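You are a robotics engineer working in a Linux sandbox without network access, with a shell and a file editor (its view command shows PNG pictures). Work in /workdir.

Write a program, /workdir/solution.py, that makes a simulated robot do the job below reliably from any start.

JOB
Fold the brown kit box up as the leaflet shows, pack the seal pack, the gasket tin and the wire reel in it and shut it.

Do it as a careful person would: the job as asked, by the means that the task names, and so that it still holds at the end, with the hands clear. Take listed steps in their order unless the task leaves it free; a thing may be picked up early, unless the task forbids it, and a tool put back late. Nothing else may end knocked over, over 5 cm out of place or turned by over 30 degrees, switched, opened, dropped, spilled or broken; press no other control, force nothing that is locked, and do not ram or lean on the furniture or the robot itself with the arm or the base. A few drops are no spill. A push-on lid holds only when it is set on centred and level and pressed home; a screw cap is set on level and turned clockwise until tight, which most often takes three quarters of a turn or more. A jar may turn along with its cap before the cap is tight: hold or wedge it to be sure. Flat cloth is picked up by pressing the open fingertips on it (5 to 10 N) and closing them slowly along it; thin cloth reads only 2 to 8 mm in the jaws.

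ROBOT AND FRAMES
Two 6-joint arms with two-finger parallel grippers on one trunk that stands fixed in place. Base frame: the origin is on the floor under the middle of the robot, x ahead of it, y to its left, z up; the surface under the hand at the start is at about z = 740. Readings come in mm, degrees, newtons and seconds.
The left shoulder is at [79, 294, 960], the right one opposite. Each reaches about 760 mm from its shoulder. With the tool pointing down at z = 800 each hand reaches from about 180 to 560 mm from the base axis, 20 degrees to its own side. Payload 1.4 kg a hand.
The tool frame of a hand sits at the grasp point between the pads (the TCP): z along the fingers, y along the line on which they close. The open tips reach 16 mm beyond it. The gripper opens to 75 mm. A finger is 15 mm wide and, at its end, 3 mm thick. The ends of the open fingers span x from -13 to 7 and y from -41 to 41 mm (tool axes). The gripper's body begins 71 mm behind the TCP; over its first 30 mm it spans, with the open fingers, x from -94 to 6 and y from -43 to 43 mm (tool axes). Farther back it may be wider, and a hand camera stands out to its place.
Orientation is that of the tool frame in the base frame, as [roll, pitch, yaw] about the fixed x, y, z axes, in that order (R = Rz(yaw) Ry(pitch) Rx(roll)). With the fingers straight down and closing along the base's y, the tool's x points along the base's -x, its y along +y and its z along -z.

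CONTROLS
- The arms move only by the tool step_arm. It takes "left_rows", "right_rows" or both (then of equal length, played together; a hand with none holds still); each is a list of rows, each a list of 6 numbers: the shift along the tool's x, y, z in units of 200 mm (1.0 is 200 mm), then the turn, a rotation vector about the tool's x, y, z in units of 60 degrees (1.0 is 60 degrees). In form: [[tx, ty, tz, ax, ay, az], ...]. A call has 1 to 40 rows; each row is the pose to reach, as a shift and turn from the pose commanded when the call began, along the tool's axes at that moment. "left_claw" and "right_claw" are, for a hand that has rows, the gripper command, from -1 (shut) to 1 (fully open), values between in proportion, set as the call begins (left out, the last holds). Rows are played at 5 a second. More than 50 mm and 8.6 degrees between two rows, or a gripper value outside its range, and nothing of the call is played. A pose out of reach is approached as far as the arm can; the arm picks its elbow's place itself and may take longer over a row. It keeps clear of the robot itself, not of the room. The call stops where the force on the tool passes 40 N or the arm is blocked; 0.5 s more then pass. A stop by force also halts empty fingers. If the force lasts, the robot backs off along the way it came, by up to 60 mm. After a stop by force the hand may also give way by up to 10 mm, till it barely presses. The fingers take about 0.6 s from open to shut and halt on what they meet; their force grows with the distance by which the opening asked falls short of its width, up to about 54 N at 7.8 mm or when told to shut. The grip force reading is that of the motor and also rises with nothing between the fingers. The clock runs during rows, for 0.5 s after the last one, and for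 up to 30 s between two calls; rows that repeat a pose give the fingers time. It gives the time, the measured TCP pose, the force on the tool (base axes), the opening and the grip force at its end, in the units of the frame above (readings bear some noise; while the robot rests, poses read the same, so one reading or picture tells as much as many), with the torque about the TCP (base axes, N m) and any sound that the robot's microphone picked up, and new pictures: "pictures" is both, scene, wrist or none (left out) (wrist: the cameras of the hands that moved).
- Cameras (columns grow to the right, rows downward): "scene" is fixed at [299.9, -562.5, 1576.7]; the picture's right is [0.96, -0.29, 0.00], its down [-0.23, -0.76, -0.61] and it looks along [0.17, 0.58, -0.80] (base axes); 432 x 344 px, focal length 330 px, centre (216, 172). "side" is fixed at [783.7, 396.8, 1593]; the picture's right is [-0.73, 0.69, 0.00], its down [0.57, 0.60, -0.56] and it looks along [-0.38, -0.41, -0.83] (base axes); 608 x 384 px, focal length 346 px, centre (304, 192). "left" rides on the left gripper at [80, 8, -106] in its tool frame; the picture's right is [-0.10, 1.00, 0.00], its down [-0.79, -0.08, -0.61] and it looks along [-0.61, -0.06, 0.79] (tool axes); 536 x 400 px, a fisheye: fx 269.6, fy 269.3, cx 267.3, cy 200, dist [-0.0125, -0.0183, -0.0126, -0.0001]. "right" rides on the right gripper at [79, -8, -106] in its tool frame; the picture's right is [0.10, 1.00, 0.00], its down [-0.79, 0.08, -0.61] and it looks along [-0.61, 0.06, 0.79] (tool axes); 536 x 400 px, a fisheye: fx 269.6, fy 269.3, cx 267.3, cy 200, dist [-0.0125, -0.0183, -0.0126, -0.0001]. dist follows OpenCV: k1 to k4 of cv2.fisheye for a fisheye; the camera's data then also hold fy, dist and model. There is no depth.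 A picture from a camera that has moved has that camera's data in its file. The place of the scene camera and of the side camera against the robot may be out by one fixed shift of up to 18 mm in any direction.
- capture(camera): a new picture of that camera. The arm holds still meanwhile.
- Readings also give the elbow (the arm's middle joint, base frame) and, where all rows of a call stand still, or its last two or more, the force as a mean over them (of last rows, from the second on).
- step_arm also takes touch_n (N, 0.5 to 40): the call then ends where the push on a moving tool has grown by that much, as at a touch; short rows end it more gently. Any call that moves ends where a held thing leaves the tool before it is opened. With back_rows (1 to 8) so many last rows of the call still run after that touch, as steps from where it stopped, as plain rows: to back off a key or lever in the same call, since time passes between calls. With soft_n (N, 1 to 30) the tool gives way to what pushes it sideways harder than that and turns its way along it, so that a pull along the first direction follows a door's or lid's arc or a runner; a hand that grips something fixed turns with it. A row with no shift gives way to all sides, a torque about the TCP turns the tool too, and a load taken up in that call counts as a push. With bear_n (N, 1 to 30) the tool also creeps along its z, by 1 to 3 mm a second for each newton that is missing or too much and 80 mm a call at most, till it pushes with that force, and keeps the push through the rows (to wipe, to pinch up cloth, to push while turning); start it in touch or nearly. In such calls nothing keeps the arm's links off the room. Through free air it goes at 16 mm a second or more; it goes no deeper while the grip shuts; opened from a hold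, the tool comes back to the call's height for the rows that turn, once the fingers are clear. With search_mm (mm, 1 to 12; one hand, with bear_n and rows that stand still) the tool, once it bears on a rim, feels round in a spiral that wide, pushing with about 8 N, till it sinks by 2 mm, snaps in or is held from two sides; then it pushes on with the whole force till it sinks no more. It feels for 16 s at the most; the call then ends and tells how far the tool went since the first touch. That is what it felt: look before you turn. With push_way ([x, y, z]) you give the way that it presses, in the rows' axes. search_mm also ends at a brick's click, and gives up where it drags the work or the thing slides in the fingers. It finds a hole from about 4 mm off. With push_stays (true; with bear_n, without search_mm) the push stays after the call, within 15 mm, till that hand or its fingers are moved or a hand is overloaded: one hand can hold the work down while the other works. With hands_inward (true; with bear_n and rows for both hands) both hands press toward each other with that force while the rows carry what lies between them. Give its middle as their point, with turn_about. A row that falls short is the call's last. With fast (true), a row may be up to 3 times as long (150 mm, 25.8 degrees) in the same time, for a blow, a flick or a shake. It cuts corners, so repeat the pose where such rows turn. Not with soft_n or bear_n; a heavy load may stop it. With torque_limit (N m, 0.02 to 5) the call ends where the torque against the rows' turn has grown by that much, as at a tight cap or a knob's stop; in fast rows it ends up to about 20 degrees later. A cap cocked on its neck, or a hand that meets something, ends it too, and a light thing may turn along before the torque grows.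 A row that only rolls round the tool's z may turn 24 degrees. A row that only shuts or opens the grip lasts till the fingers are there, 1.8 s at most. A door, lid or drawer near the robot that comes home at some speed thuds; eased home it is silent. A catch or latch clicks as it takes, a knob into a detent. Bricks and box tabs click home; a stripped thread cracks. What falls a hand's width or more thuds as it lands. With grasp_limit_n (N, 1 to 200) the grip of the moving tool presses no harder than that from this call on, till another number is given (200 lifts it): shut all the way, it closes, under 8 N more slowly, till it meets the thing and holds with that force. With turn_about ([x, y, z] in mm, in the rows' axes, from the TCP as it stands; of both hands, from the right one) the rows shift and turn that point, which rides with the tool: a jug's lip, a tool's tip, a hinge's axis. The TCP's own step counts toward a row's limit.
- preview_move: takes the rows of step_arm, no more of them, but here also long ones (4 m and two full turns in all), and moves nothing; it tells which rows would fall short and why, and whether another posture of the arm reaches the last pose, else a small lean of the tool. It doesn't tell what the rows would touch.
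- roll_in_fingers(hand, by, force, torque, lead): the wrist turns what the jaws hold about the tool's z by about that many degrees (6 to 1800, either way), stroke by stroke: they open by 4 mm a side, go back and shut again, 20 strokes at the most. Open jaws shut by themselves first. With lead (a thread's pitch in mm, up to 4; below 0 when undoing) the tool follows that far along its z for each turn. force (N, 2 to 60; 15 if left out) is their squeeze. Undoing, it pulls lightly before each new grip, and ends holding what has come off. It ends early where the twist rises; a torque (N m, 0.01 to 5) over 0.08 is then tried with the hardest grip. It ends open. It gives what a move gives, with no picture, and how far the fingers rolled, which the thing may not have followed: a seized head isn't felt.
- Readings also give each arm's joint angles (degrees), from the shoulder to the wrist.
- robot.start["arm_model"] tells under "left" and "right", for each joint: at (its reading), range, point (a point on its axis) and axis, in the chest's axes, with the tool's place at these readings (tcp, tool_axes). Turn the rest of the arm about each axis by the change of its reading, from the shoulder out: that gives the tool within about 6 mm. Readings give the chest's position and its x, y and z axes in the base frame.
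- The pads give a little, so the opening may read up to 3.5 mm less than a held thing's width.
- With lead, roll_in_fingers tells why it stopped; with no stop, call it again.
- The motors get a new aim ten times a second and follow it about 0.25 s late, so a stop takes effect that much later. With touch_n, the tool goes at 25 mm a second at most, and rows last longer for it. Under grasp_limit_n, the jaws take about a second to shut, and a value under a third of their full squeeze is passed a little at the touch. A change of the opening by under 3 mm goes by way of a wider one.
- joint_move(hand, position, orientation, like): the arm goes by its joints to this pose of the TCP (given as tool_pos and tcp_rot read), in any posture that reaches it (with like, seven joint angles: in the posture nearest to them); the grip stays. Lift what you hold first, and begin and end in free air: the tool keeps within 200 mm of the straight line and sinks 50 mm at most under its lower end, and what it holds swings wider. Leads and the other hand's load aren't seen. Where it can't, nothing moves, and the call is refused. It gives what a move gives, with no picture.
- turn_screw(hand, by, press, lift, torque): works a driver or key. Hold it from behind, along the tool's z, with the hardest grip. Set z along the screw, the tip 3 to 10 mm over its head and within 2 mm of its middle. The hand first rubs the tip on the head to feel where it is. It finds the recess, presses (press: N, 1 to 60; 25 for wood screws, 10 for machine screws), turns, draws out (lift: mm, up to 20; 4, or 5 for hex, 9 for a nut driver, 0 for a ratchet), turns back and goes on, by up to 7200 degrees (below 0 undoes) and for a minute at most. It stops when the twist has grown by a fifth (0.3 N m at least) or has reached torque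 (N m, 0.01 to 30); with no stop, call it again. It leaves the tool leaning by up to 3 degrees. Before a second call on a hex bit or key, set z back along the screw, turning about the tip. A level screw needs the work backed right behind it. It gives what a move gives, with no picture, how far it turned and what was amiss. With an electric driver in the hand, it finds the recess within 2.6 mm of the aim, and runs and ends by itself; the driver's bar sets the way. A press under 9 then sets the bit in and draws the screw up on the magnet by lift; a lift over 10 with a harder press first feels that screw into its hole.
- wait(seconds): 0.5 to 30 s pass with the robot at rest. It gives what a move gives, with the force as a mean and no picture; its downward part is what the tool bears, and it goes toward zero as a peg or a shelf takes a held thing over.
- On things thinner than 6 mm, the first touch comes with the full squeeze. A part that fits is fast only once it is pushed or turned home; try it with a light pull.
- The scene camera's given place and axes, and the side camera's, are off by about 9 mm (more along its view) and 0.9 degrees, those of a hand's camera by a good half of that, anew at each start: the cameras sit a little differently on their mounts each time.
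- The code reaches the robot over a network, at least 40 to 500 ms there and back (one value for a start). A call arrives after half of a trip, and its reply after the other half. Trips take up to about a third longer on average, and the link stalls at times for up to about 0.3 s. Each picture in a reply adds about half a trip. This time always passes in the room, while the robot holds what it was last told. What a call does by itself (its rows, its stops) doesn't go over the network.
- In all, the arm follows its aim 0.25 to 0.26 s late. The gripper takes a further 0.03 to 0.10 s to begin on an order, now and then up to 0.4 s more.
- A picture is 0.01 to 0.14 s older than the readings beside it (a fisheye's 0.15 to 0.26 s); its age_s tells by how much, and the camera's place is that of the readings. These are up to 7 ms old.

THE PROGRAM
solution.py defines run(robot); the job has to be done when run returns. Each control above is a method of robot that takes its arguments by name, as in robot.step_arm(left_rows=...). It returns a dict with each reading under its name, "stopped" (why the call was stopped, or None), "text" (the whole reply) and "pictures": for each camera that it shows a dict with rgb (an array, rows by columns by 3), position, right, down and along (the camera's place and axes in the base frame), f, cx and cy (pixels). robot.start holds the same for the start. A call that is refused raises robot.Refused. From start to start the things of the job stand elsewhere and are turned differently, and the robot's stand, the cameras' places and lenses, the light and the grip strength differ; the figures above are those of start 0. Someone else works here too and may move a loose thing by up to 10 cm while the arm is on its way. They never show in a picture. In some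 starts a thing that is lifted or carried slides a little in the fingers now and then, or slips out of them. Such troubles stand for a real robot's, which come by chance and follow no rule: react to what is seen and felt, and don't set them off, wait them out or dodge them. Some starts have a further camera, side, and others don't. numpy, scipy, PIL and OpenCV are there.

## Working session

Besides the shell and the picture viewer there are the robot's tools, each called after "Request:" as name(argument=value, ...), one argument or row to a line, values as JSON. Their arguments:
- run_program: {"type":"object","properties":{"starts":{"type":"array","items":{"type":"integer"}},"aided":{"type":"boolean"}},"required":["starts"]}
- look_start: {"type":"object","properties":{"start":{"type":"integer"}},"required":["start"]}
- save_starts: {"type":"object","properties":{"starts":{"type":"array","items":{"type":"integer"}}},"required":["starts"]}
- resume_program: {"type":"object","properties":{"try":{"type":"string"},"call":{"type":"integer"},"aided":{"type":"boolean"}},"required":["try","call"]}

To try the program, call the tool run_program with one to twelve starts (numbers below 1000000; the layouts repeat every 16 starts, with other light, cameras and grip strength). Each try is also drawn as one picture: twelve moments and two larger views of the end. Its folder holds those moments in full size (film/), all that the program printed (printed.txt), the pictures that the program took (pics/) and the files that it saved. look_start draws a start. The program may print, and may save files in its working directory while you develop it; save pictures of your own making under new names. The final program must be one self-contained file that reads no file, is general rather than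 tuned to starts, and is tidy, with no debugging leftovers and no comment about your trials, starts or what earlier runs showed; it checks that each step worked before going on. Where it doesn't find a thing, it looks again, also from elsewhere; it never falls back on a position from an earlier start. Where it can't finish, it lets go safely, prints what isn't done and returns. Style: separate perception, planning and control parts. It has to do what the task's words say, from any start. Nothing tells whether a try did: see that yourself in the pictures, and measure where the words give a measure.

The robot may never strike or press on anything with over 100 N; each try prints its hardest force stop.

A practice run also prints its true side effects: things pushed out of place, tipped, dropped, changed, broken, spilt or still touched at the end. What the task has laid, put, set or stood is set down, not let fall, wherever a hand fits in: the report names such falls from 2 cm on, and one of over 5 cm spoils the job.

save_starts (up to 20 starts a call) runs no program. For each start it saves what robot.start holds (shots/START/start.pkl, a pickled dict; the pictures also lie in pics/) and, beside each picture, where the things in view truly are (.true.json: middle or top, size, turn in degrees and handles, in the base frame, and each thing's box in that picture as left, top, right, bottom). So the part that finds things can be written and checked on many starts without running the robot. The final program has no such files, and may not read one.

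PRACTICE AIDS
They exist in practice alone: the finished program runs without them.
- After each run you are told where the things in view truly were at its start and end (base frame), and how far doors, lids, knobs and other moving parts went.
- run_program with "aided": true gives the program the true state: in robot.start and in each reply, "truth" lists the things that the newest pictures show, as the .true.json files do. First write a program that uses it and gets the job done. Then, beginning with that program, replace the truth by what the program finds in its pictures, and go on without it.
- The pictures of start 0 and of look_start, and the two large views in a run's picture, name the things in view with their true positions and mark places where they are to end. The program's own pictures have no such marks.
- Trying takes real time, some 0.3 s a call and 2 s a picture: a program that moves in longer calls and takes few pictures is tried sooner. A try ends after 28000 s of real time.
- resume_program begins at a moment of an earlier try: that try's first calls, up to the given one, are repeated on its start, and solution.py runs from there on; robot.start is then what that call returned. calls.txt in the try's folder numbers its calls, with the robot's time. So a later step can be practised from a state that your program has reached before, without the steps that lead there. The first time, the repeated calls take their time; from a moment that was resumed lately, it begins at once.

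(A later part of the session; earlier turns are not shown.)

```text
truly, at the end (base frame, mm): brown kit box middle [424.0, 27.0, 741.0], turned 178.0 degrees; seal pack middle [390.0, 55.0, 753.0], turned 0.0 degrees; brown kit box inside top [424.0, 25.0, 743.0], turned 178.0 degrees; gasket tin middle [464.0, 58.0, 752.0], turned 175.0 degrees; wire reel middle [576.0, 165.0, 762.0], turned -156.0 degrees; brown kit box lid flap middle [416.0, -242.0, 838.0], turned to 52.9 degrees (shut 90.0, open 0.0); brown kit box left front ear middle [484.0, 104.0, 767.0], turned to 89.6 degrees (shut 90.0, open 0.0); brown kit box wall top middle [427.0, 106.0, 791.0], turned to 79.3 degrees (shut 90.0, open 0.0); brown kit box right lid wing middle [337.0, -163.0, 801.0], turned to 91.1 degrees (shut 90.0, open 0.0); brown kit box front wall middle [427.0, 109.0, 766.0], turned to 89.5 degrees (shut 90.0, open 0.0); brown kit box inner wall middle [426.0, 102.0, 768.0], turned to 99.7 degrees (shut 90.0, open 0.0); brown kit box lid middle [418.0, -171.0, 783.0], turned to 20.8 degrees (shut 90.0, open 0.0); brown kit box left side middle [511.0, 25.0, 766.0], turned to 88.7 degrees (shut 90.0, open 0.0); brown kit box left lid wing middle [499.0, -167.0, 801.0], turned to 93.1 degrees (shut 90.0, open 0.0); brown kit box right front ear middle [369.0, 107.0, 767.0], turned to 89.6 degrees (shut 90.0, open 0.0); brown kit box left back ear middle [481.0, -55.0, 767.0], turned to 85.9 degrees (shut 90.0, open 0.0)
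truly, parts that move: brown kit box right back ear turns from 90 (shut) to 0 (open) degrees: 0 at the start, -6.9 to 152.8 on the way, 87.2 at the end; brown kit box inner wall turns from 90 (shut) to 0 (open) degrees: 0 at the start, 0 to 121.9 on the way, 99.7 at the end; brown kit box wall top turns from 90 (shut) to 0 (open) degrees: -0 at the start, -0 to 80.8 on the way, 79.3 at the end; brown kit box front wall turns from 90 (shut) to 0 (open) degrees: -0 at the start, -1.8 to 93 on the way, 89.5 at the end; brown kit box right side turns from 90 (shut) to 0 (open) degrees: 0 at the start, -1.2 to 137.9 on the way, 88.7 at the end; brown kit box right front ear turns from 90 (shut) to 0 (open) degrees: -0 at the start, -6.9 to 145.3 on the way, 89.6 at the end; brown kit box right lid wing turns from 90 (shut) to 0 (open) degrees: 0 at the start, 0 to 153.6 on the way, 91.1 at the end; brown kit box back wall turns from 90 (shut) to 0 (open) degrees: -0 at the start, -4.7 to 61.8 on the way, 6.8 at the end
reached 11

start 69: the program ran to its end; ended at 1453 s after 594 calls; force stops 0; side effects: none; picture: runs/074_start69/film.png
truly, at the start (base frame, mm): brown kit box middle [474.0, -52.0, 741.0], turned 157.0 degrees; seal pack middle [512.0, 242.0, 750.0], turned 68.0 degrees; brown kit box inside top [473.0, -53.0, 743.0], turned 157.0 degrees; gasket tin middle [400.0, 180.0, 749.0], turned 57.0 degrees; wire reel middle [448.0, -413.0, 749.0], turned -43.0 degrees; brown kit box right back ear middle [330.0, -105.0, 741.0], turned to 0.0 degrees (shut 90.0, open 0.0); brown kit box right lid wing middle [298.0, -205.0, 741.0], turned to 0.0 degrees (shut 90.0, open 0.0); brown kit box right side middle [372.0, -8.0, 741.0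], turned to -0.0 degrees (shut 90.0, open 0.0); brown kit box back wall middle [432.0, -150.0, 741.0], turned to -0.0 degrees (shut 90.0, open 0.0); brown kit box lid middle [392.0, -242.0, 741.0], turned to -0.0 degrees (shut 90.0, open 0.0); brown kit box lid flap middle [354.0, -331.0, 741.0], turned to 0.0 degrees (shut 90.0, open 0.0); brown kit box right front ear middle [414.0, 91.0, 741.0], turned to -0.0 degrees (shut 90.0, open 0.0); brown kit box left back ear middle [534.0, -193.0, 741.0], turned to 0.0 degrees (shut 90.0, open 0.0); diaphragm middle [470.0, 525.0, 751.0], turned -90.0 degrees; brown kit box left lid wing middle [483.0, -285.0, 741.0], turned to 0.0 degrees (shut 90.0, open 0.0); ring nut middle [425.0, 620.0, 748.0], turned -90.0 degrees
truly, at the end (base frame, mm): brown kit box middle [462.0, 28.0, 741.0], turned 176.0 degrees; seal pack middle [432.0, 54.0, 753.0], turned 176.0 degrees; brown kit box inside top [462.0, 27.0, 743.0], turned 176.0 degrees; gasket tin middle [505.0, 55.0, 752.0], turned 162.0 degrees; wire reel middle [728.0, -431.0, 762.0], turned -117.0 degrees; diaphragm middle [470.0, 525.0, 751.0], turned -90.0 degrees; brown kit box lid flap middle [441.0, -251.0, 819.0], turned to 52.9 degrees (shut 90.0, open 0.0); scrap tray middle [530.0, 385.0, 752.0], turned -90.0 degrees; brown kit box right lid wing middle [366.0, -164.0, 792.0], turned to 92.0 degrees (shut 90.0, open 0.0); ring nut middle [425.0, 620.0, 748.0], turned -90.0 degrees; brown kit box lid middle [447.0, -173.0, 773.0], turned to 13.9 degrees (shut 90.0, open 0.0); torn diaphragm middle [600.0, 525.0, 751.0], turned -90.0 degrees; brown kit box left lid wing middle [528.0, -176.0, 792.0], turned to 92.8 degrees (shut 90.0, open 0.0); brown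 kit box right back ear middle [397.0, -46.0, 767.0], turned to 88.0 degrees (shut 90.0, open 0.0); brown kit box back wall middle [454.0, -78.0, 744.0], turned to 6.3 degrees (shut 90.0, open 0.0); brown kit box left back ear middle [515.0, -55.0, 767.0], turned to 88.3 degrees (shut 90.0, open 0.0)
truly, parts that move: brown kit box right back ear turns from 90 (shut) to 0 (open) degrees: 0 at the start, -2.3 to 155.1 on the way, 88 at the end; brown kit box right lid wing turns from 90 (shut) to 0 (open) degrees: 0 at the start, 0 to 154.9 on the way, 92 at the end; brown kit box right side turns from 90 (shut) to 0 (open) degrees: -0 at the start, -0.1 to 135.5 on the way, 88.7 at the end; brown kit box back wall turns from 90 (shut) to 0 (open) degrees: -0 at the start, -1.6 to 61.5 on the way, 6.3 at the end; brown kit box lid turns from 90 (shut) to 0 (open) degrees: -0 at the start, -0 to 85.5 on the way, 13.9 at the end; brown kit box lid flap turns from 90 (shut) to 0 (open) degrees: 0 at the start, -15.6 to 61.7 on the way, 52.9 at the end; brown kit box right front ear turns from 90 (shut) to 0 (open) degrees: -0 at the start, -2.3 to 147.7 on the way, 89.6 at the end; brown kit box left back ear turns from 90 (shut) to 0 (open) degrees: 0 at the start, -2.1 to 156.1 on the way, 88.3 at the end
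reached 11

start 70: the program ran to its end; ended at 1543 s after 622 calls; force stops 0; side effects: none; picture: runs/074_start70/film.png
truly, at the start (base frame, mm): brown kit box middle [422.0, -48.0, 741.0], turned -167.0 degrees; seal pack middle [296.0, 268.0, 750.0], turned -109.0 degrees; brown kit box inside top [423.0, -50.0, 743.0], turned -167.0 degrees; gasket tin middle [499.0, 295.0, 749.0], turned 12.0 degrees; wire reel middle [388.0, -380.0, 749.0], turned 29.0 degrees; brown kit box right side middle [314.0, -74.0, 741.0], turned to 0.0 degrees (shut 90.0, open 0.0); brown kit box inner wall middle [385.0, 109.0, 741.0], turned to 0.0 degrees (shut 90.0, open 0.0); brown kit box right back ear middle [339.0, -177.0, 741.0], turned to 0.0 degrees (shut 90.0, open 0.0); brown kit box wall top middle [391.0, 82.0, 741.0], turned to -0.0 degrees (shut 90.0, open 0.0); brown kit box right front ear middle [289.0, 30.0, 741.0], turned to -0.0 degrees (shut 90.0, open 0.0); brown kit box front wall middle [398.0, 55.0, 741.0], turned to -0.0 degrees (shut 90.0, open 0.0); brown kit box back wall middle [447.0, -152.0, 741.0], turned to -0.0 degrees (shut 90.0, open 0.0); brown kit box right lid wing middle [373.0, -276.0, 741.0], turned to 0.0 degrees (shut 90.0, open 0.0); brown kit box left front ear middle [505.0, 82.0, 741.0], turned to -0.0 degrees (shut 90.0, open 0.0); brown kit box lid middle [471.0, -250.0, 741.0], turned to 0.0 degrees (shut 90.0, open 0.0); brown kit box left side middle [530.0, -22.0, 741.0], turned to 0.0 degrees (shut 90.0, open 0.0)
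truly, at the end (base frame, mm): brown kit box middle [423.0, 27.0, 741.0], turned 179.0 degrees; seal pack middle [391.0, 53.0, 753.0], turned 177.0 degrees; brown kit box inside top [423.0, 25.0, 743.0], turned 179.0 degrees; gasket tin middle [461.0, 59.0, 752.0], turned 14.0 degrees; wire reel middle [431.0, -7.0, 752.0], turned 82.0 degrees; brown kit box wall top middle [425.0, 105.0, 791.0], turned to 80.6 degrees (shut 90.0, open 0.0); brown kit box left front ear middle [482.0, 104.0, 766.0], turned to 89.6 degrees (shut 90.0, open 0.0); brown kit box front wall middle [425.0, 109.0, 766.0], turned to 89.5 degrees (shut 90.0, open 0.0); brown kit box inner wall middle [425.0, 101.0, 767.0], turned to 98.5 degrees (shut 90.0, open 0.0); brown kit box lid flap middle [425.0, 97.0, 765.0], turned to 85.2 degrees (shut 90.0, open 0.0); brown kit box right front ear middle [368.0, 107.0, 766.0], turned to 89.6 degrees (shut 90.0, open 0.0); brown kit box lid middle [423.0, 20.0, 788.0], turned to 94.6 degrees (shut 90.0, open 0.0); brown kit box left lid wing middle [504.0, 20.0, 769.0], turned to 91.7 degrees (shut 90.0, open 0.0); brown kit box left side middle [509.0, 24.0, 766.0], turned to 89.7 degrees (shut 90.0, open 0.0); brown kit box right back ear middle [362.0, -50.0, 766.0], turned to 90.1 degrees (shut 90.0, open 0.0); brown kit box back wall middle [421.0, -56.0, 766.0], turned to 87.6 degrees (shut 90.0, open 0.0)
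truly, parts that move: brown kit box right side turns from 90 (shut) to 0 (open) degrees: 0 at the start, 0 to 136.4 on the way, 88.7 at the end; brown kit box inner wall turns from 90 (shut) to 0 (open) degrees: 0 at the start, 0 to 108.4 on the way, 98.5 at the end; brown kit box right back ear turns from 90 (shut) to 0 (open) degrees: 0 at the start, -3.9 to 155 on the way, 90.1 at the end; brown kit box wall top turns from 90 (shut) to 0 (open) degrees: -0 at the start, -0 to 96.4 on the way, 80.6 at the end; brown kit box right front ear turns from 90 (shut) to 0 (open) degrees: -0 at the start, -3.9 to 145.8 on the way, 89.6 at the end; brown kit box front wall turns from 90 (shut) to 0 (open) degrees: -0 at the start, -1.1 to 93 on the way, 89.5 at the end; brown kit box back wall turns from 90 (shut) to 0 (open) degrees: -0 at the start, -0.5 to 90.5 on the way, 87.6 at the end; brown kit box right lid wing turns from 90 (shut) to 0 (open) degrees: 0 at the start, 0 to 153.7 on the way, 90.7 at the end
reached 14

start 71: the program ran to its end; ended at 1250 s after 569 calls; force stops 0; side effects: none; picture: runs/074_start71/film.png
truly, at the start (base frame, mm): brown kit box middle [448.0, 60.0, 741.0], turned -160.0 degrees; seal pack middle [352.0, 328.0, 750.0], turned 34.0 degrees; brown kit box inside top [448.0, 58.0, 743.0], turned -160.0 degrees; gasket tin middle [470.0, 310.0, 749.0], turned -148.0 degrees; wire reel middle [490.0, -326.0, 749.0], turned 119.0 degrees; brown kit box inner wall middle [392.0, 211.0, 741.0], turned to 0.0 degrees (shut 90.0, open 0.0); brown kit box wall top middle [401.0, 186.0, 741.0], turned to -0.0 degrees (shut 90.0, open 0.0); brown kit box right front ear middle [306.0, 122.0, 741.0],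 turned to -0.0 degrees (shut 90.0, open 0.0); brown kit box front wall middle [411.0, 159.0, 741.0], turned to -0.0 degrees (shut 90.0, open 0.0); brown kit box right back ear middle [381.0, -78.0, 741.0], turned to 0.0 degrees (shut 90.0, open 0.0); brown kit box right side middle [344.0, 21.0, 741.0], turned to 0.0 degrees (shut 90.0, open 0.0); brown kit box left front ear middle [515.0, 199.0, 741.0], turned to -0.0 degrees (shut 90.0, open 0.0); brown kit box right lid wing middle [426.0, -173.0, 741.0], turned to 0.0 degrees (shut 90.0, open 0.0); brown kit box back wall middle [485.0, -40.0, 741.0], turned to -0.0 degrees (shut 90.0, open 0.0); scrap tray middle [430.0, 485.0, 752.0], turned -90.0 degrees; brown kit box left side middle [552.0, 98.0, 741.0], turned to 0.0 degrees (shut 90.0, open 0.0)
truly, at the end (base frame, mm): brown kit box middle [381.0, -192.0, 741.0], turned -35.0 degrees; seal pack middle [394.0, -266.0, 753.0], turned 145.0 degrees; brown kit box inside top [382.0, -191.0, 743.0], turned -35.0 degrees; gasket tin middle [352.0, -231.0, 752.0], turned -13.0 degrees; wire reel middle [435.0, -13.0, 753.0], turned 40.0 degrees; brown kit box wall top middle [335.0, -256.0, 791.0], turned to 79.7 degrees (shut 90.0, open 0.0); brown kit box right side middle [452.0, -243.0, 766.0], turned to 88.7 degrees (shut 90.0, open 0.0); brown kit box right back ear middle [475.0, -162.0, 767.0], turned to 88.7 degrees (shut 90.0, open 0.0); brown kit box inner wall middle [337.0, -253.0, 768.0], turned to 99.4 degrees (shut 90.0, open 0.0); brown kit box front wall middle [333.0, -259.0, 766.0], turned to 89.5 degrees (shut 90.0, open 0.0); brown kit box left lid wing middle [436.0, 27.0, 760.0], turned to 89.8 degrees (shut 90.0, open 0.0); brown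 kit box left side middle [310.0, -142.0, 766.0], turned to 89.1 degrees (shut 90.0, open 0.0); brown kit box left front ear middle [288.0, -223.0, 766.0], turned to 89.6 degrees (shut 90.0, open 0.0); brown kit box left back ear middle [383.0, -79.0, 766.0], turned to 55.8 degrees (shut 90.0, open 0.0); brown kit box back wall middle [442.0, -106.0, 742.0], turned to 0.0 degrees (shut 90.0, open 0.0); brown kit box lid flap middle [552.0, 49.0, 758.0], turned to 53.3 degrees (shut 90.0, open 0.0)
truly, parts that move: brown kit box inner wall turns from 90 (shut) to 0 (open) degrees: 0 at the start, 0 to 107.7 on the way, 99.4 at the end; brown kit box wall top turns from 90 (shut) to 0 (open) degrees: -0 at the start, -0 to 90.1 on the way, 79.7 at the end; brown kit box right front ear turns from 90 (shut) to 0 (open) degrees: -0 at the start, -3.8 to 147.8 on the way, 89.6 at the end; brown kit box front wall turns from 90 (shut) to 0 (open) degrees: -0 at the start, -0.1 to 93 on the way, 89.5 at the end; brown kit box right back ear turns from 90 (shut) to 0 (open) degrees: 0 at the start, -3.8 to 155.9 on the way, 88.7 at the end; brown kit box right side turns from 90 (shut) to 0 (open) degrees: 0 at the start, 0 to 136.4 on the way, 88.7 at the end; brown kit box left front ear turns from 90 (shut) to 0 (open) degrees: -0 at the start, -2.2 to 147.5 on the way, 89.6 at the end; brown kit box right lid wing turns from 90 (shut) to 0 (open) degrees: 0 at the start, 0 to 155.6 on the way, 92.2 at the end
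reached 11

start 72: the program ran to its end; ended at 1464 s after 676 calls; force stops 0; side effects: none; picture: runs/074_start72/film.png
truly, at the start (base frame, mm): brown kit box middle [412.0, -82.0, 741.0], turned -174.0 degrees; seal pack middle [423.0, 163.0, 750.0], turned 98.0 degrees; brown kit box inside top [412.0, -84.0, 743.0], turned -174.0 degrees; gasket tin middle [561.0, 121.0, 749.0], turned 148.0 degrees; wire reel middle [429.0, -482.0, 749.0], turned -59.0 degrees; diaphragm middle [420.0, 525.0, 751.0], turned -90.0 degrees; ring nut middle [375.0, 620.0, 748.0], turned -90.0 degrees; scrap tray middle [480.0, 385.0, 752.0], turned -90.0 degrees; brown kit box right back ear middle [313.0, -200.0, 741.0], turned to 0.0 degrees (shut 90.0, open 0.0); brown kit box right lid wing middle [335.0, -303.0, 741.0], turned to 0.0 degrees (shut 90.0, open 0.0); torn diaphragm middle [550.0, 525.0, 751.0], turned -90.0 degrees; brown kit box back wall middle [424.0, -188.0, 741.0], turned to -0.0 degrees (shut 90.0, open 0.0); brown kit box lid middle [435.0, -288.0, 741.0], turned to 0.0 degrees (shut 90.0, open 0.0); brown kit box right side middle [302.0, -95.0, 741.0], turned to 0.0 degrees (shut 90.0, open 0.0); brown kit box lid flap middle [445.0, -384.0, 741.0], turned to 0.0 degrees (shut 90.0, open 0.0); brown kit box left lid wing middle [535.0, -281.0, 741.0], turned to 0.0 degrees (shut 90.0, open 0.0)
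truly, at the end (base frame, mm): brown kit box middle [457.0, 33.0, 741.0], turned -178.0 degrees; seal pack middle [422.0, 56.0, 753.0], turned -178.0 degrees; brown kit box inside top [457.0, 31.0, 743.0], turned -178.0 degrees; gasket tin middle [492.0, 67.0, 752.0], turned -117.0 degrees; wire reel middle [469.0, -2.0, 752.0], turned -81.0 degrees; brown kit box wall top middle [454.0, 111.0, 791.0], turned to 77.4 degrees (shut 90.0, open 0.0); brown kit box left front ear middle [512.0, 113.0, 766.0], turned to 89.6 degrees (shut 90.0, open 0.0); brown kit box inner wall middle [455.0, 108.0, 768.0], turned to 101.5 degrees (shut 90.0, open 0.0); brown kit box front wall middle [454.0, 115.0, 766.0], turned to 89.6 degrees (shut 90.0, open 0.0); brown kit box lid flap middle [455.0, 103.0, 764.0], turned to 85.0 degrees (shut 90.0, open 0.0); brown kit box right front ear middle [397.0, 109.0, 766.0], turned to 89.6 degrees (shut 90.0, open 0.0); brown kit box lid middle [457.0, 26.0, 787.0], turned to 94.8 degrees (shut 90.0, open 0.0); brown kit box left lid wing middle [539.0, 31.0, 768.0], turned to 91.9 degrees (shut 90.0, open 0.0); brown kit box left side middle [544.0, 36.0, 766.0], turned to 89.7 degrees (shut 90.0, open 0.0); brown kit box right back ear middle [401.0, -47.0, 766.0], turned to 90.2 degrees (shut 90.0, open 0.0); brown kit box back wall middle [460.0, -50.0, 766.0], turned to 87.6 degrees (shut 90.0, open 0.0)
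truly, parts that move: brown kit box right back ear turns from 90 (shut) to 0 (open) degrees: 0 at the start, -4.5 to 154.4 on the way, 90.2 at the end; brown kit box right lid wing turns from 90 (shut) to 0 (open) degrees: 0 at the start, 0 to 154.8 on the way, 91.7 at the end; brown kit box back wall turns from 90 (shut) to 0 (open) degrees: -0 at the start, -2.6 to 90.5 on the way, 87.6 at the end; brown kit box lid turns from 90 (shut) to 0 (open) degrees: 0 at the start, 0 to 94.8 on the way, 94.8 at the end; brown kit box right side turns from 90 (shut) to 0 (open) degrees: 0 at the start, 0 to 136.7 on the way, 88.7 at the end; brown kit box lid flap turns from 90 (shut) to 0 (open) degrees: 0 at the start, -16.7 to 103.2 on the way, 85 at the end; brown kit box left lid wing turns from 90 (shut) to 0 (open) degrees: 0 at the start, 0 to 155 on the way, 91.9 at the end; brown kit box inner wall turns from 90 (shut) to 0 (open) degrees: 0 at the start, 0 to 110 on the way, 101.5 at the end
reached 14

start 73: the program ran to its end; ended at 1554 s after 660 calls; force stops 0; side effects: none; picture: runs/074_start73/film.png
truly, at the start (base frame, mm): brown kit box middle [459.0, 9.0, 741.0], turned 172.0 degrees; seal pack middle [366.0, 333.0, 750.0], turned 47.0 degrees; brown kit box inside top [459.0, 8.0, 743.0], turned 172.0 degrees; gasket tin middle [537.0, 332.0, 749.0], turned -178.0 degrees; wire reel middle [438.0, -338.0, 749.0], turned -62.0 degrees; brown kit box right back ear middle [334.0, -80.0, 741.0], turned to 0.0 degrees (shut 90.0, open 0.0); brown kit box right front ear middle [365.0, 131.0, 741.0], turned to -0.0 degrees (shut 90.0, open 0.0); brown kit box inner wall middle [483.0, 169.0, 741.0], turned to 0.0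 degrees (shut 90.0, open 0.0); brown kit box right side middle [349.0, 25.0, 741.0], turned to 0.0 degrees (shut 90.0, open 0.0); brown kit box wall top middle [479.0, 142.0, 741.0], turned to -0.0 degrees (shut 90.0, open 0.0); brown kit box right lid wing middle [329.0, -185.0, 741.0], turned to 0.0 degrees (shut 90.0, open 0.0); brown kit box front wall middle [475.0, 114.0, 741.0], turned to -0.0 degrees (shut 90.0, open 0.0); brown kit box back wall middle [444.0, -96.0, 741.0], turned to -0.0 degrees (shut 90.0, open 0.0); brown kit box lid middle [430.0, -196.0, 741.0], turned to 0.0 degrees (shut 90.0, open 0.0); scrap tray middle [480.0, 485.0, 752.0], turned -90.0 degrees; brown kit box left front ear middle [585.0, 100.0, 741.0], turned to -0.0 degrees (shut 90.0, open 0.0)
truly, at the end (base frame, mm): brown kit box middle [410.0, 38.0, 741.0], turned 168.0 degrees; seal pack middle [387.0, 65.0, 753.0], turned -29.0 degrees; brown kit box inside top [409.0, 36.0, 743.0], turned 168.0 degrees; wire reel middle [416.0, 1.0, 752.0], turned 70.0 degrees; brown kit box right front ear middle [370.0, 126.0, 766.0], turned to 89.6 degrees (shut 90.0, open 0.0); brown kit box wall top middle [426.0, 114.0, 791.0], turned to 79.8 degrees (shut 90.0, open 0.0); brown kit box lid flap middle [425.0, 108.0, 771.0], turned to 91.0 degrees (shut 90.0, open 0.0); brown kit box front wall middle [427.0, 118.0, 766.0], turned to 89.5 degrees (shut 90.0, open 0.0); brown kit box inner wall middle [426.0, 111.0, 768.0], turned to 99.2 degrees (shut 90.0, open 0.0); brown kit box back wall middle [393.0, -42.0, 766.0], turned to 90.5 degrees (shut 90.0, open 0.0); brown kit box left back ear middle [452.0, -50.0, 766.0], turned to 92.0 degrees (shut 90.0, open 0.0); brown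 kit box right lid wing middle [330.0, 54.0, 772.0], turned to 92.2 degrees (shut 90.0, open 0.0); brown kit box right side middle [325.0, 56.0, 766.0], turned to 89.2 degrees (shut 90.0, open 0.0); brown kit box right back ear middle [335.0, -26.0, 766.0], turned to 91.3 degrees (shut 90.0, open 0.0); brown kit box lid middle [409.0, 33.0, 791.0], turned to 89.2 degrees (shut 90.0, open 0.0); brown kit box left front ear middle [483.0, 102.0, 766.0], turned to 89.6 degrees (shut 90.0, open 0.0)
truly, parts that move: brown kit box right back ear turns from 90 (shut) to 0 (open) degrees: 0 at the start, -4 to 153.8 on the way, 91.3 at the end; brown kit box right front ear turns from 90 (shut) to 0 (open) degrees: -0 at the start, -4 to 147.2 on the way, 89.6 at the end; brown kit box inner wall turns from 90 (shut) to 0 (open) degrees: 0 at the start, 0 to 110.1 on the way, 99.2 at the end; brown kit box right side turns from 90 (shut) to 0 (open) degrees: 0 at the start, 0 to 136.5 on the way, 89.2 at the end; brown kit box wall top turns from 90 (shut) to 0 (open) degrees: -0 at the start, -0 to 87 on the way, 79.8 at the end; brown kit box right lid wing turns from 90 (shut) to 0 (open) degrees: 0 at the start, 0 to 155.5 on the way, 92.2 at the end; brown kit box front wall turns from 90 (shut) to 0 (open) degrees: -0 at the start, -0.2 to 93 on the way, 89.5 at the end; brown kit box back wall turns from 90 (shut) to 0 (open) degrees: -0 at the start, -3.7 to 90.8 on the way, 90.5 at the end
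reached 14

start 74: the program ran to its end; ended at 1621 s after 689 calls; force stops 0; side effects: none; picture: runs/074_start74/film.png
truly, at the start (base frame, mm): brown kit box middle [475.0, 85.0, 741.0], turned -162.0 degrees; seal pack middle [419.0, 399.0, 750.0], turned 20.0 degrees; brown kit box inside top [476.0, 83.0, 743.0], turned -162.0 degrees; gasket tin middle [545.0, 319.0, 749.0], turned 176.0 degrees; wire reel middle [525.0, -344.0, 749.0], turned -146.0 degrees; brown kit box right side middle [369.0, 51.0, 741.0], turned to 0.0 degrees (shut 90.0, open 0.0); brown kit box right back ear middle [402.0, -50.0, 741.0], turned to 0.0 degrees (shut 90.0, open 0.0); brown kit box right front ear middle [336.0, 153.0, 741.0], turned to -0.0 degrees (shut 90.0, open 0.0); diaphragm middle [470.0, 625.0, 751.0], turned -90.0 degrees; ring nut middle [425.0, 720.0, 748.0], turned -90.0 degrees; brown kit box right lid wing middle [443.0, -147.0, 741.0], turned to 0.0 degrees (shut 90.0, open 0.0); brown kit box back wall middle [508.0, -17.0, 741.0], turned to -0.0 degrees (shut 90.0, open 0.0); scrap tray middle [530.0, 485.0, 752.0], turned -90.0 degrees; brown kit box front wall middle [443.0, 186.0, 741.0], turned to -0.0 degrees (shut 90.0, open 0.0); brown kit box lid middle [538.0, -113.0, 741.0], turned to 0.0 degrees (shut 90.0, open 0.0); brown kit box wall top middle [434.0, 212.0, 741.0], turned to -0.0 degrees (shut 90.0, open 0.0)
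truly, at the end (base frame, mm): brown kit box middle [559.0, 53.0, 741.0], turned 152.0 degrees; seal pack middle [536.0, 90.0, 753.0], turned -30.0 degrees; brown kit box inside top [558.0, 51.0, 743.0], turned 152.0 degrees; gasket tin middle [608.0, 55.0, 752.0], turned 89.0 degrees; wire reel middle [546.0, 2.0, 752.0], turned 106.0 degrees; brown kit box right front ear middle [546.0, 149.0, 766.0], turned to 89.6 degrees (shut 90.0, open 0.0); brown kit box wall top middle [596.0, 122.0, 791.0], turned to 80.0 degrees (shut 90.0, open 0.0); brown kit box right side middle [483.0, 94.0, 766.0], turned to 89.7 degrees (shut 90.0, open 0.0); brown kit box right lid wing middle [485.0, 87.0, 768.0], turned to 91.2 degrees (shut 90.0, open 0.0); brown kit box inner wall middle [594.0, 118.0, 768.0], turned to 99.0 degrees (shut 90.0, open 0.0); brown kit box lid middle [555.0, 46.0, 787.0], turned to 94.8 degrees (shut 90.0, open 0.0); brown kit box front wall middle [598.0, 124.0, 766.0], turned to 89.5 degrees (shut 90.0, open 0.0); brown kit box lid flap middle [592.0, 114.0, 764.0], turned to 84.9 degrees (shut 90.0, open 0.0); brown kit box right back ear middle [470.0, 12.0, 766.0], turned to 89.9 degrees (shut 90.0, open 0.0); brown kit box left front ear middle [647.0, 94.0, 766.0], turned to 89.6 degrees (shut 90.0, open 0.0); brown kit box back wall middle [519.0, -20.0, 766.0], turned to 87.6 degrees (shut 90.0, open 0.0)
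truly, parts that move: brown kit box right side turns from 90 (shut) to 0 (open) degrees: 0 at the start, 0 to 135.8 on the way, 89.7 at the end; brown kit box right back ear turns from 90 (shut) to 0 (open) degrees: 0 at the start, -2.7 to 154.8 on the way, 89.9 at the end; brown kit box right front ear turns from 90 (shut) to 0 (open) degrees: -0 at the start, -2.7 to 146.8 on the way, 89.6 at the end; brown kit box right lid wing turns from 90 (shut) to 0 (open) degrees: 0 at the start, 0 to 154.7 on the way, 91.2 at the end; brown kit box back wall turns from 90 (shut) to 0 (open) degrees: -0 at the start, -2.6 to 90.7 on the way, 87.6 at the end; brown kit box front wall turns from 90 (shut) to 0 (open) degrees: -0 at the start, -1.2 to 93.2 on the way, 89.5 at the end; brown kit box lid turns from 90 (shut) to 0 (open) degrees: 0 at the start, 0 to 94.8 on the way, 94.8 at the end; brown kit box wall top turns from 90 (shut) to 0 (open) degrees: -0 at the start, -0 to 95.1 on the way, 80 at the end
reached 14
```

```bash
cd /workdir; for d in runs/074_*; do echo "--- $d"; grep -E "LANDED|FAILED|Error|GAP" $d/dev.txt | sed 's/LANDED //; s/fresh True//' | tr '\n' ';' | cut -c1-700; echo; grep MISHAP $d/dev.txt | grep -v "dropped\|not in the hand.*let_go" | cut -c1-170; done
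```

```text
--- runs/074_start63
seal pack [-35.5  28.2  13. ] tilt 0 ;seal pack [-35.4  26.2  13. ] tilt 0 ;seal pack [-35.5  27.2  13. ] tilt 0 ;gasket tin [138.5 357.7   9. ] tilt 0 ;gasket tin [35.5 28.9 12. ] tilt 0 ;gasket tin [38.4 31.1 12. ] tilt 0 ;wire reel [  8.9 -35.6  12. ] tilt 0 ;

  MISHAP ('the item is not in the hand',) ['check_hold:2067', 'move:2036', 'experiment:2401', '<lambda>:2418']
  MISHAP ('out of reach',) ['play:1555', 'travel:1506', 'travel:2343', 'move:2040']
  MISHAP ('out of reach',) ['play:1555', 'follow:1483', 'let_go:2077', 'move:2046']
  MISHAP ('out of reach',) ['play:1555', 'follow:1483', 'let_go:2081', 'move:2046']
  MISHAP ('out of reach',) ['play:1555', 'travel:1506', 'travel:2343', 'tour:1586']
--- runs/074_start64
seal pack [-31.8  24.8  13. ] tilt 0 ;seal pack [-31.1  26.9  13. ] tilt 0 ;seal pack [-31.1  26.9  13. ] tilt 0 ;gasket tin [38.1 30.6 12. ] tilt 0 ;gasket tin [114.5 241.3   9. ] tilt 0 ;gasket tin [40.1 30.9 12. ] tilt 0 ;wire reel [ 10.7 -32.8  12. ] tilt 0 ;wire reel [ 12.2 -17.6  12. ] tilt 180 ;  GAP 685 right [9.1 1. ];wire reel [ 12.7 -37.7  12. ] tilt 180 ;

  MISHAP ('stopped in row 5 (right hand): the arm was blocked; the commanded pose is now the measured one',) ['play:1555', 'follow:1483', 'press_tabs:1902', 'lock_front:1
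  MISHAP ('stopped in row 5 (right hand): the arm was blocked; the commanded pose is now the measured one',) ['play:1555', 'follow:1483', 'press_tabs:1902', 'lock_front:1
  MISHAP ('stopped in row 8 (left hand): the held thing left the tool; the commanded pose is now the measured one',) ['play:1555', 'travel:1506', 'travel:2343', 'move:204
  MISHAP ('out of reach',) ['play:1555', 'travel:1506', 'travel:2343', 'move:2040']
  MISHAP ('out of reach',) ['play:1555', 'follow:1483', 'let_go:2077', 'move:2046']
  MISHAP ("stopped in row 3 (right hand): the force on the tool changed by as much as was asked; the commanded pose now lies on the row's line, as far along as the tool g
  MISHAP ('out of reach',) ['play:1555', 'travel:1506', 'travel:2343', 'move:2040']
  MISHAP ('out of reach',) ['play:1555', 'follow:1483', 'let_go:2077', 'move:2046']
  MISHAP ('out of reach',) ['play:1555', 'follow:1483', 'let_go:2081', 'move:2046']
--- runs/074_start65
seal pack [-32.4  23.4  13. ] tilt 0 ;seal pack [-33.4  25.4  13. ] tilt 0 ;seal pack [-33.4  22.4  13. ] tilt 0 ;gasket tin [38.5 30.7 12. ] tilt 0 ;gasket tin [38.5 30.7 12. ] tilt 0 ;gasket tin [37.5 31.7 12. ] tilt 0 ;wire reel [ 13.7 -37.8  12. ] tilt 0 ;

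  MISHAP ('out of reach',) ['play:1555', 'travel:1506', 'travel:2343', 'move:2040']
  MISHAP ('out of reach',) ['play:1555', 'follow:1483', 'let_go:2077', 'move:2046']
  MISHAP ('out of reach',) ['play:1555', 'follow:1483', 'let_go:2081', 'move:2046']
  MISHAP ('out of reach',) ['play:1555', 'travel:1506', 'travel:2343', 'tour:1586']
--- runs/074_start66
seal pack [-29.9  26.   13. ] tilt 0 ;seal pack [-29.8  23.   13. ] tilt 0 ;seal pack [-33.  22.  13.] tilt 0 ;gasket tin [38.5 27.3 12. ] tilt 0 ;gasket tin [39.5 30.3 12. ] tilt 0 ;gasket tin [39.5 30.3 12. ] tilt 0 ;wire reel [ 14.4 -35.3  12. ] tilt 0 ;wire reel [ 13.3 -42.2  12. ] tilt 0 ;wire reel [ 13.3 -40.2  12. ] tilt 0 ;  GAP 647 right [11.5  0.6];

  MISHAP ("stopped in row 2 (left hand): the force on the tool changed by as much as was asked; the commanded pose now lies on the row's line, as far along as the tool go
  MISHAP ('out of reach',) ['play:1555', 'travel:1506', 'travel:2343', 'move:2040']
  MISHAP ("stopped in row 12 (left hand): the force on the tool changed by as much as was asked; the commanded pose now lies on the row's line, as far along as the tool g
  MISHAP ('out of reach',) ['play:1555', 'travel:1506', 'travel:2343', 'move:2040']
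  MISHAP ("stopped in row 12 (left hand): the force on the tool changed by as much as was asked; the commanded pose now lies on the row's line, as far along as the tool g
--- runs/074_start67
seal pack [-32.8  22.9  13. ] tilt 0 ;seal pack [-32.9  24.9  13. ] tilt 0 ;seal pack [-31.9  24.9  13. ] tilt 0 ;gasket tin [34.  30.2 12. ] tilt 0 ;gasket tin [36.9 32.3 12. ] tilt 0 ;gasket tin [36.9 32.3 12. ] tilt 0 ;wire reel [ -74.9 -548.9    9. ] tilt 180 ;wire reel [ 13.3 -37.6  12. ] tilt 180 ;wire reel [  34.4 -244.6   12. ] tilt 180 ;

  MISHAP ('stopped in row 6 (right hand): the held thing left the tool; the commanded pose is now the measured one',) ['play:1555', 'follow:1483', 'crease_sides:1798', 'a
  MISHAP ('stopped in row 8 (right hand): the held thing left the tool; the commanded pose is now the measured one',) ['play:1555', 'travel:1506', 'travel:2343', 'move:20
  MISHAP ('out of reach',) ['play:1555', 'travel:1506', 'travel:2343', 'move:2040']
  MISHAP ("stopped in row 7 (left hand): the force on the tool changed by as much as was asked; the commanded pose now lies on the row's line, as far along as the tool go
  MISHAP ('the item is not in the hand',) ['check_hold:2067', 'move:2036', 'experiment:2401', '<lambda>:2418']
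--- runs/074_start68
seal pack [-58.1 233.   10. ] tilt 0 ;seal pack [-34.4  24.4  13. ] tilt 0 ;seal pack [-31.4  25.5  13. ] tilt 0 ;gasket tin [41.4 32.7 12. ] tilt 0 ;gasket tin [40.5 30.7 12. ] tilt 0 ;gasket tin [40.5 29.7 12. ] tilt 0 ;wire reel [ 13.6 -36.8  12. ] tilt 0 ;('FAILED', Failed('the wire reel was not found'));

  MISHAP ('stopped in row 14 (left hand): the held thing left the tool; the commanded pose is now the measured one',) ['play:1555', 'travel:1506', 'travel:2343', 'move:20
  MISHAP ('stopped in row 18 (left hand): the held thing left the tool; the commanded pose is now the measured one',) ['play:1555', 'travel:1506', 'travel:2343', 'move:20
  MISHAP ('stopped in row 23 (left hand): the held thing left the tool; the commanded pose is now the measured one',) ['play:1555', 'travel:1506', 'travel:2343', 'move:20
--- runs/074_start69
seal pack [-30.7  22.9  13. ] tilt 0 ;seal pack [-30.7  23.9  13. ] tilt 0 ;seal pack [-31.8  24.8  13. ] tilt 0 ;gasket tin [42. 30. 12.] tilt 0 ;gasket tin [41.9 31.  12. ] tilt 0 ;gasket tin [40.9 31.9 12. ] tilt 0 ;wire reel [ 13.3 -33.1  12. ] tilt 0 ;('FAILED', Failed('the wire reel was not found'));

  MISHAP ('out of reach',) ['play:1555', 'travel:1506', 'travel:2343', 'move:2040']
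  MISHAP ("stopped in row 2 (left hand): the force on the tool changed by as much as was asked (hand on the other arm); the commanded pose now lies on the row's line, as 
--- runs/074_start70
seal pack [-31.9  24.9  13. ] tilt 0 ;seal pack [-33.   26.9  13. ] tilt 0 ;seal pack [-33.   26.9  13. ] tilt 0 ;gasket tin [35.9 31.3 12. ] tilt 0 ;gasket tin [37.8 34.3 12. ] tilt 0 ;gasket tin [36.9 33.3 12. ] tilt 0 ;wire reel [  25.5 -416.4    9. ] tilt 0 ;wire reel [ 10.3 -37.7  12. ] tilt 0 ;wire reel [  8.6 -31.9  12. ] tilt 180 ;

  MISHAP ('stopped in row 12 (right hand): the held thing left the tool; the commanded pose is now the measured one',) ['play:1555', 'travel:1506', 'travel:2343', 'move:2
  MISHAP ('out of reach',) ['play:1555', 'travel:1506', 'travel:2343', 'move:2040']
  MISHAP ("stopped in row 3 (left hand): the force on the tool changed by as much as was asked (hand on the other arm); the commanded pose now lies on the row's line, as 
  MISHAP ('out of reach',) ['play:1555', 'follow:1483', 'let_go:2081', 'move:2046']
--- runs/074_start71
seal pack [-35.3  24.2  13. ] tilt 0 ;seal pack [-35.4  26.2  13. ] tilt 0 ;seal pack [-37.5  28.1  13. ] tilt 0 ;gasket tin [38.4 32.1 12. ] tilt 0 ;gasket tin [38.4 32.1 12. ] tilt 0 ;gasket tin [37.7 33.7 12. ] tilt 0 ;wire reel [ 12.4 -34.2  12. ] tilt 0 ;('FAILED', Failed('the box is not in a state that can be made out'));

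  MISHAP ('out of reach',) ['play:1555', 'travel:1506', 'travel:2343', 'move:2040']
  MISHAP ("stopped in row 2 (left hand): the force on the tool changed by as much as was asked; the commanded pose now lies on the row's line, as far along as the tool go
  MISHAP ('out of reach',) ['play:1555', 'follow:1483', 'let_go:2081', 'move:2046']
--- runs/074_start72
  GAP 34 left [8.1 0.8];seal pack [-33.5  27.4  13. ] tilt 0 ;seal pack [-31.5  27.5  13. ] tilt 0 ;seal pack [-33.5  28.4  13. ] tilt 0 ;gasket tin [40.5 31.7 12. ] tilt 0 ;gasket tin [38.5 30.7 12. ] tilt 0 ;gasket tin [37.9 32.3 12. ] tilt 0 ;wire reel [ 15.1 -31.5  12. ] tilt 0 ;wire reel [  8.  -28.7  12. ] tilt 0 ;wire reel [ -19.6 -107.9   12. ] tilt 0 ;

  MISHAP ('out of reach',) ['play:1555', 'travel:1506', 'travel:2343', 'move:2040']
  MISHAP ("stopped in row 4 (left hand): the force on the tool changed by as much as was asked; the commanded pose now lies on the row's line, as far along as the tool go
  MISHAP ('out of reach',) ['play:1555', 'follow:1483', 'let_go:2081', 'move:2046']
  MISHAP ('out of reach',) ['play:1555', 'travel:1506', 'travel:2343', 'move:2040']
  MISHAP ("stopped in row 5 (left hand): the force on the tool changed by as much as was asked; the commanded pose now lies on the row's line, as far along as the tool go
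  MISHAP ('out of reach',) ['play:1555', 'follow:1483', 'let_go:2081', 'move:2046']
  MISHAP ('the item is not in the hand',) ['check_hold:2067', 'move:2036', 'experiment:2401', '<lambda>:2418']
  MISHAP ('the item is not there',) ['approach:2063', 'move:2030', 'handle:2131', 'pack:2222']
--- runs/074_start73
seal pack [-37.3  24.1  13. ] tilt 0 ;seal pack [-34.5  28.2  13. ] tilt 0 ;seal pack [-34.4  26.2  13. ] tilt 0 ;gasket tin [35.4 30.9 12. ] tilt 0 ;gasket tin [36.4 30.9 12. ] tilt 0 ;gasket tin [37.2 35.  12. ] tilt 0 ;wire reel [ 13.7 -32.3  12. ] tilt 0 ;wire reel [  62.3 -226.    12. ] tilt 0 ;wire reel [ 13.5 -33.   12. ] tilt 0 ;

  MISHAP ('out of reach',) ['play:1555', 'travel:1506', 'travel:2343', 'move:2040']
  MISHAP ("stopped in row 2 (left hand): the force on the tool changed by as much as was asked (hand on the other arm); the commanded pose now lies on the row's line, as 
  MISHAP ('the item is not in the hand',) ['check_hold:2067', 'move:2036', 'experiment:2401', '<lambda>:2418']
--- runs/074_start74
seal pack [-30.  25.  13.] tilt 0 ;seal pack [-29.  27.  13.] tilt 0 ;seal pack [-29.  27.  13.] tilt 0 ;gasket tin [37. 31. 12.] tilt 0 ;gasket tin [37. 30. 12.] tilt 0 ;gasket tin [41. 32. 12.] tilt 0 ;wire reel [  9. -33.  12.] tilt 0 ;wire reel [ 11. -36.  12.] tilt 0 ;wire reel [  36.6 -239.3   12. ] tilt 0 ;

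  MISHAP ('out of reach',) ['play:1555', 'travel:1506', 'travel:2343', 'move:2040']
  MISHAP ("stopped in row 2 (left hand): the force on the tool changed by as much as was asked; the commanded pose now lies on the row's line, as far along as the tool go
  MISHAP ('out of reach',) ['play:1555', 'travel:1506', 'travel:2343', 'move:2040']
  MISHAP ("stopped in row 2 (left hand): the force on the tool changed by as much as was asked (hand on the other arm); the commanded pose now lies on the row's line, as 
  MISHAP ('out of reach',) ['play:1555', 'follow:1483', 'let_go:2081', 'move:2046']
  MISHAP ('the item is not in the hand',) ['check_hold:2067', 'move:2036', 'experiment:2401', '<lambda>:2418']
  MISHAP ('the item is not there',) ['approach:2063', 'move:2030', 'handle:2131', 'pack:2222']
```

```bash
cd /workdir; for s in 67 73; do echo "--- $s"; awk '/LANDED wire reel/{f=1} f' runs/074_start$s/dev.txt | grep -v "anchor\|  # " | cut -c1-190; done; echo; grep -B3 -A8 "blocked" runs/074_start64/dev.txt | grep -v "  # .*stopped" | cut -c1-200; grep -B3 -A6 "crease_sides:" runs/074_start67/dev.txt | cut -c1-200; sed -n '1798p;1902p' solution.py
```

```text
--- 67
LANDED wire reel [ -74.9 -548.9    9. ] tilt 180 fresh True
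[646] n1 wire reel [ 317. -521.] true [ 331. -510.  749.]
[659] n1 wire reel [ 248. -570.] true [ 260. -562.  750.]
[673] t1441 n2 q0.77 at 419,27,-3.5 err -6.4,-8.7,-1.5 BW=7/7 LID=22/22
LANDED wire reel [ 13.3 -37.6  12. ] tilt 180 fresh True
[678] n1 wire reel [432. -11.] true [437.  -2. 752.]
  MISHAP ('out of reach',) ['play:1555', 'travel:1506', 'travel:2343', 'move:2040']
  MISHAP ("stopped in row 7 (left hand): the force on the tool changed by as much as was asked; the commanded pose now lies on the row's line, as far along as the tool got",) ['play:1555', '
[704] n8 wire reel [ 451. -221.] true [ 460. -212.  752.]
  MISHAP ('the item is not in the hand',) ['check_hold:2067', 'move:2036', 'experiment:2401', '<lambda>:2418']
[714] t1525 n2 q0.76 at 417,39,-8.5 err -5.7,-8.3,-0.5 BW=1/0 LID=-1/-0 fW=92/51
LANDED wire reel [  34.4 -244.6   12. ] tilt 180 fresh True
[719] n1 wire reel [ 414. -209.] true [ 423. -200.  752.]
== 12 pack the items call 719 real 2070
[732] n1 wire reel [427.   2.] true [432.  10. 752.]
[735] t1567 n2 q0.73 at 418,39,-8.7 err -4.9,-8.3,-0.7 BW=2/2 LID=6/6 fW=92/52
== 13 shut the lid call 735 real 2112
[765] t1630 n4 q0.57 at 430,45,-7.1 err -6.5,-10.6,-1.1 BW=89/90 LID=88/89 FL=56/91 nS=93/89 nBE=86/90 fBE=84/93 fW=92/-19
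== end 14 call 765 clock 1630 real 2237
--- 73
LANDED wire reel [ 13.7 -32.3  12. ] tilt 0 fresh True
[539] n1 wire reel [431. -27.] true [441. -20. 752.]
  MISHAP ('out of reach',) ['play:1555', 'travel:1506', 'travel:2343', 'move:2040']
  MISHAP ("stopped in row 2 (left hand): the force on the tool changed by as much as was asked (hand on the other arm); the commanded pose now lies on the row's line, as far along as the too
[565] n8 wire reel [ 471. -225.] true [ 485. -220.  752.]
  MISHAP ('the item is not in the hand',) ['check_hold:2067', 'move:2036', 'experiment:2401', '<lambda>:2418']
[575] t1368 n2 q0.64 at 395,16,-12.4 err -10.8,-4.1,-0.4 BW=-1/0 LID=15/-0 fW=93/40
LANDED wire reel [  62.3 -226.    12. ] tilt 0 fresh True
[580] n1 wire reel [ 405. -219.] true [ 420. -214.  752.]
[593] n1 wire reel [ 398. -425.] true [ 416. -422.  749.]
[607] t1436 n2 q0.74 at 397,15,-12.8 err -9.2,-5.0,-1.8 BW=1/2 LID=8/6 fW=93/40
LANDED wire reel [ 13.5 -33.   12. ] tilt 0 fresh True
[612] n1 wire reel [403. -21.] true [413. -15. 752.]
== 12 pack the items call 612 real 1898
[627] n1 gasket tin [441.  36.] true [450.  43. 752.]
[630] t1483 n2 q0.74 at 397,16,-12.6 err -9.1,-4.1,-1.6 BW=2/3 LID=7/6 fW=93/40
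== 13 shut the lid call 630 real 1941
[660] t1553 n4 q0.58 at 400,32,-13.1 err -10.4,-5.8,-1.1 BW=89/90 LID=88/89 FL=45/91 nBE=85/91 nW=89/92 fBE=84/92 fW=93/-19
== end 14 call 660 clock 1553 real 2039

[210] t518 n2 q0.81 at 455,34,-5.6 err -8.0,1.8,0.4 FW=6/6 nW=-4/0
[229] t557 n2 q0.76 at 456,33,-5.7 err -6.4,0.9,0.3 FW=52/52 WT=32/37 IW=13/5
== 7 lock the inner wall call 229 real 817
  MISHAP ('stopped in row 5 (right hand): the arm was blocked; the commanded pose is now the measured one',) ['play:1555', 'follow:1483', 'press_tabs:1902', 'lock_front:1865']
  anchor left [4.4 1. ] [1.5 0.5] False
  anchor right [6.  2.5] [3.2 0.5] False
[254] t615 n4 q0.83 at 456,30,-5.9 err -6.8,0.8,0.1 FW=89/90 WT=56/74 IW=92/104 nS=88/88 nFE=83/90 nW=-4/0 fS=89/88 fFE=81/90
  MISHAP ('stopped in row 5 (right hand): the arm was blocked; the commanded pose is now the measured one',) ['play:1555', 'follow:1483', 'press_tabs:1902', 'lock_front:1865']
  anchor left [5.1 1.2] [1.9 0.5] False
  anchor right [3.9 2.4] [4.5 0.9] False
[279] t671 n4 q0.84 at 459,21,-6.0 err -6.6,1.2,-0.0 FW=89/90 WT=56/76 IW=87/102 nS=88/89 nFE=82/90 fS=89/89 fFE=80/90
  # 291 ['heard: click, click']
[298] t719 n2 q0.83 at 464,23,-6.6 err -6.4,1.0,0.4 FW=88/90 WT=59/80 IW=86/99 nS=87/89 nFE=84/90 fS=89/89 fFE=84/90
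== 8 raise the back wall call 298 real 1064
[312] t753 n2 q0.79 at 461,23,-6.7 err -8.7,1.4,0.3 BW=26/25 LID=22/23 FL=-2/-1
== 9 fold the wings call 312 real 1108
[96] t180 n4 q0.92 at 433,-3,-2.5 err -5.2,-8.3,-1.5 BW=0/-0 LID=3/3 FL=0/1
[110] t208 n2 q0.90 at 432,-3,-2.5 err -5.6,-8.0,-1.5 BW=-0/-0 LID=11/11 FL=1/1
  # 127 ['stopped in row 6 (right hand): the held thing left the tool; the commanded pose is now the measured one']
  MISHAP ('stopped in row 6 (right hand): the held thing left the tool; the commanded pose is now the measured one',) ['play:1555', 'follow:1483', 'crease_sides:1798', 'attempt:2106']
  anchor left [6.1 2.2] [1.2 0.4] False
  anchor right [2.9 0.5] [1.9 0.3] False
[140] t278 n4 q0.85 at 391,77,-12.8 err -4.0,-7.7,-0.8 LID=34/37 FL=3/1 nS=-1/0 fS=7/8
[154] t302 n4 q0.86 at 416,23,-5.5 err -6.4,-9.0,-1.5 
[166] t323 n4 q0.85 at 421,18,-3.2 err -6.0,-9.1,-1.2 BW=4/0 LID=29/34
[180] t345 n4 q0.86 at 421,18,-3.2 err -6.3,-9.0,-1.2 BW=4/0 LID=29/34
            arms.follow({hand: [lid_lever(box, s, angle, lean, 2.5) for angle in np.linspace(8, top, 6)]}, step=15)
                arms.follow({"right": [pressing], "left": [grip(force=(0, -slide))]}, step=10, hold=3)
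```

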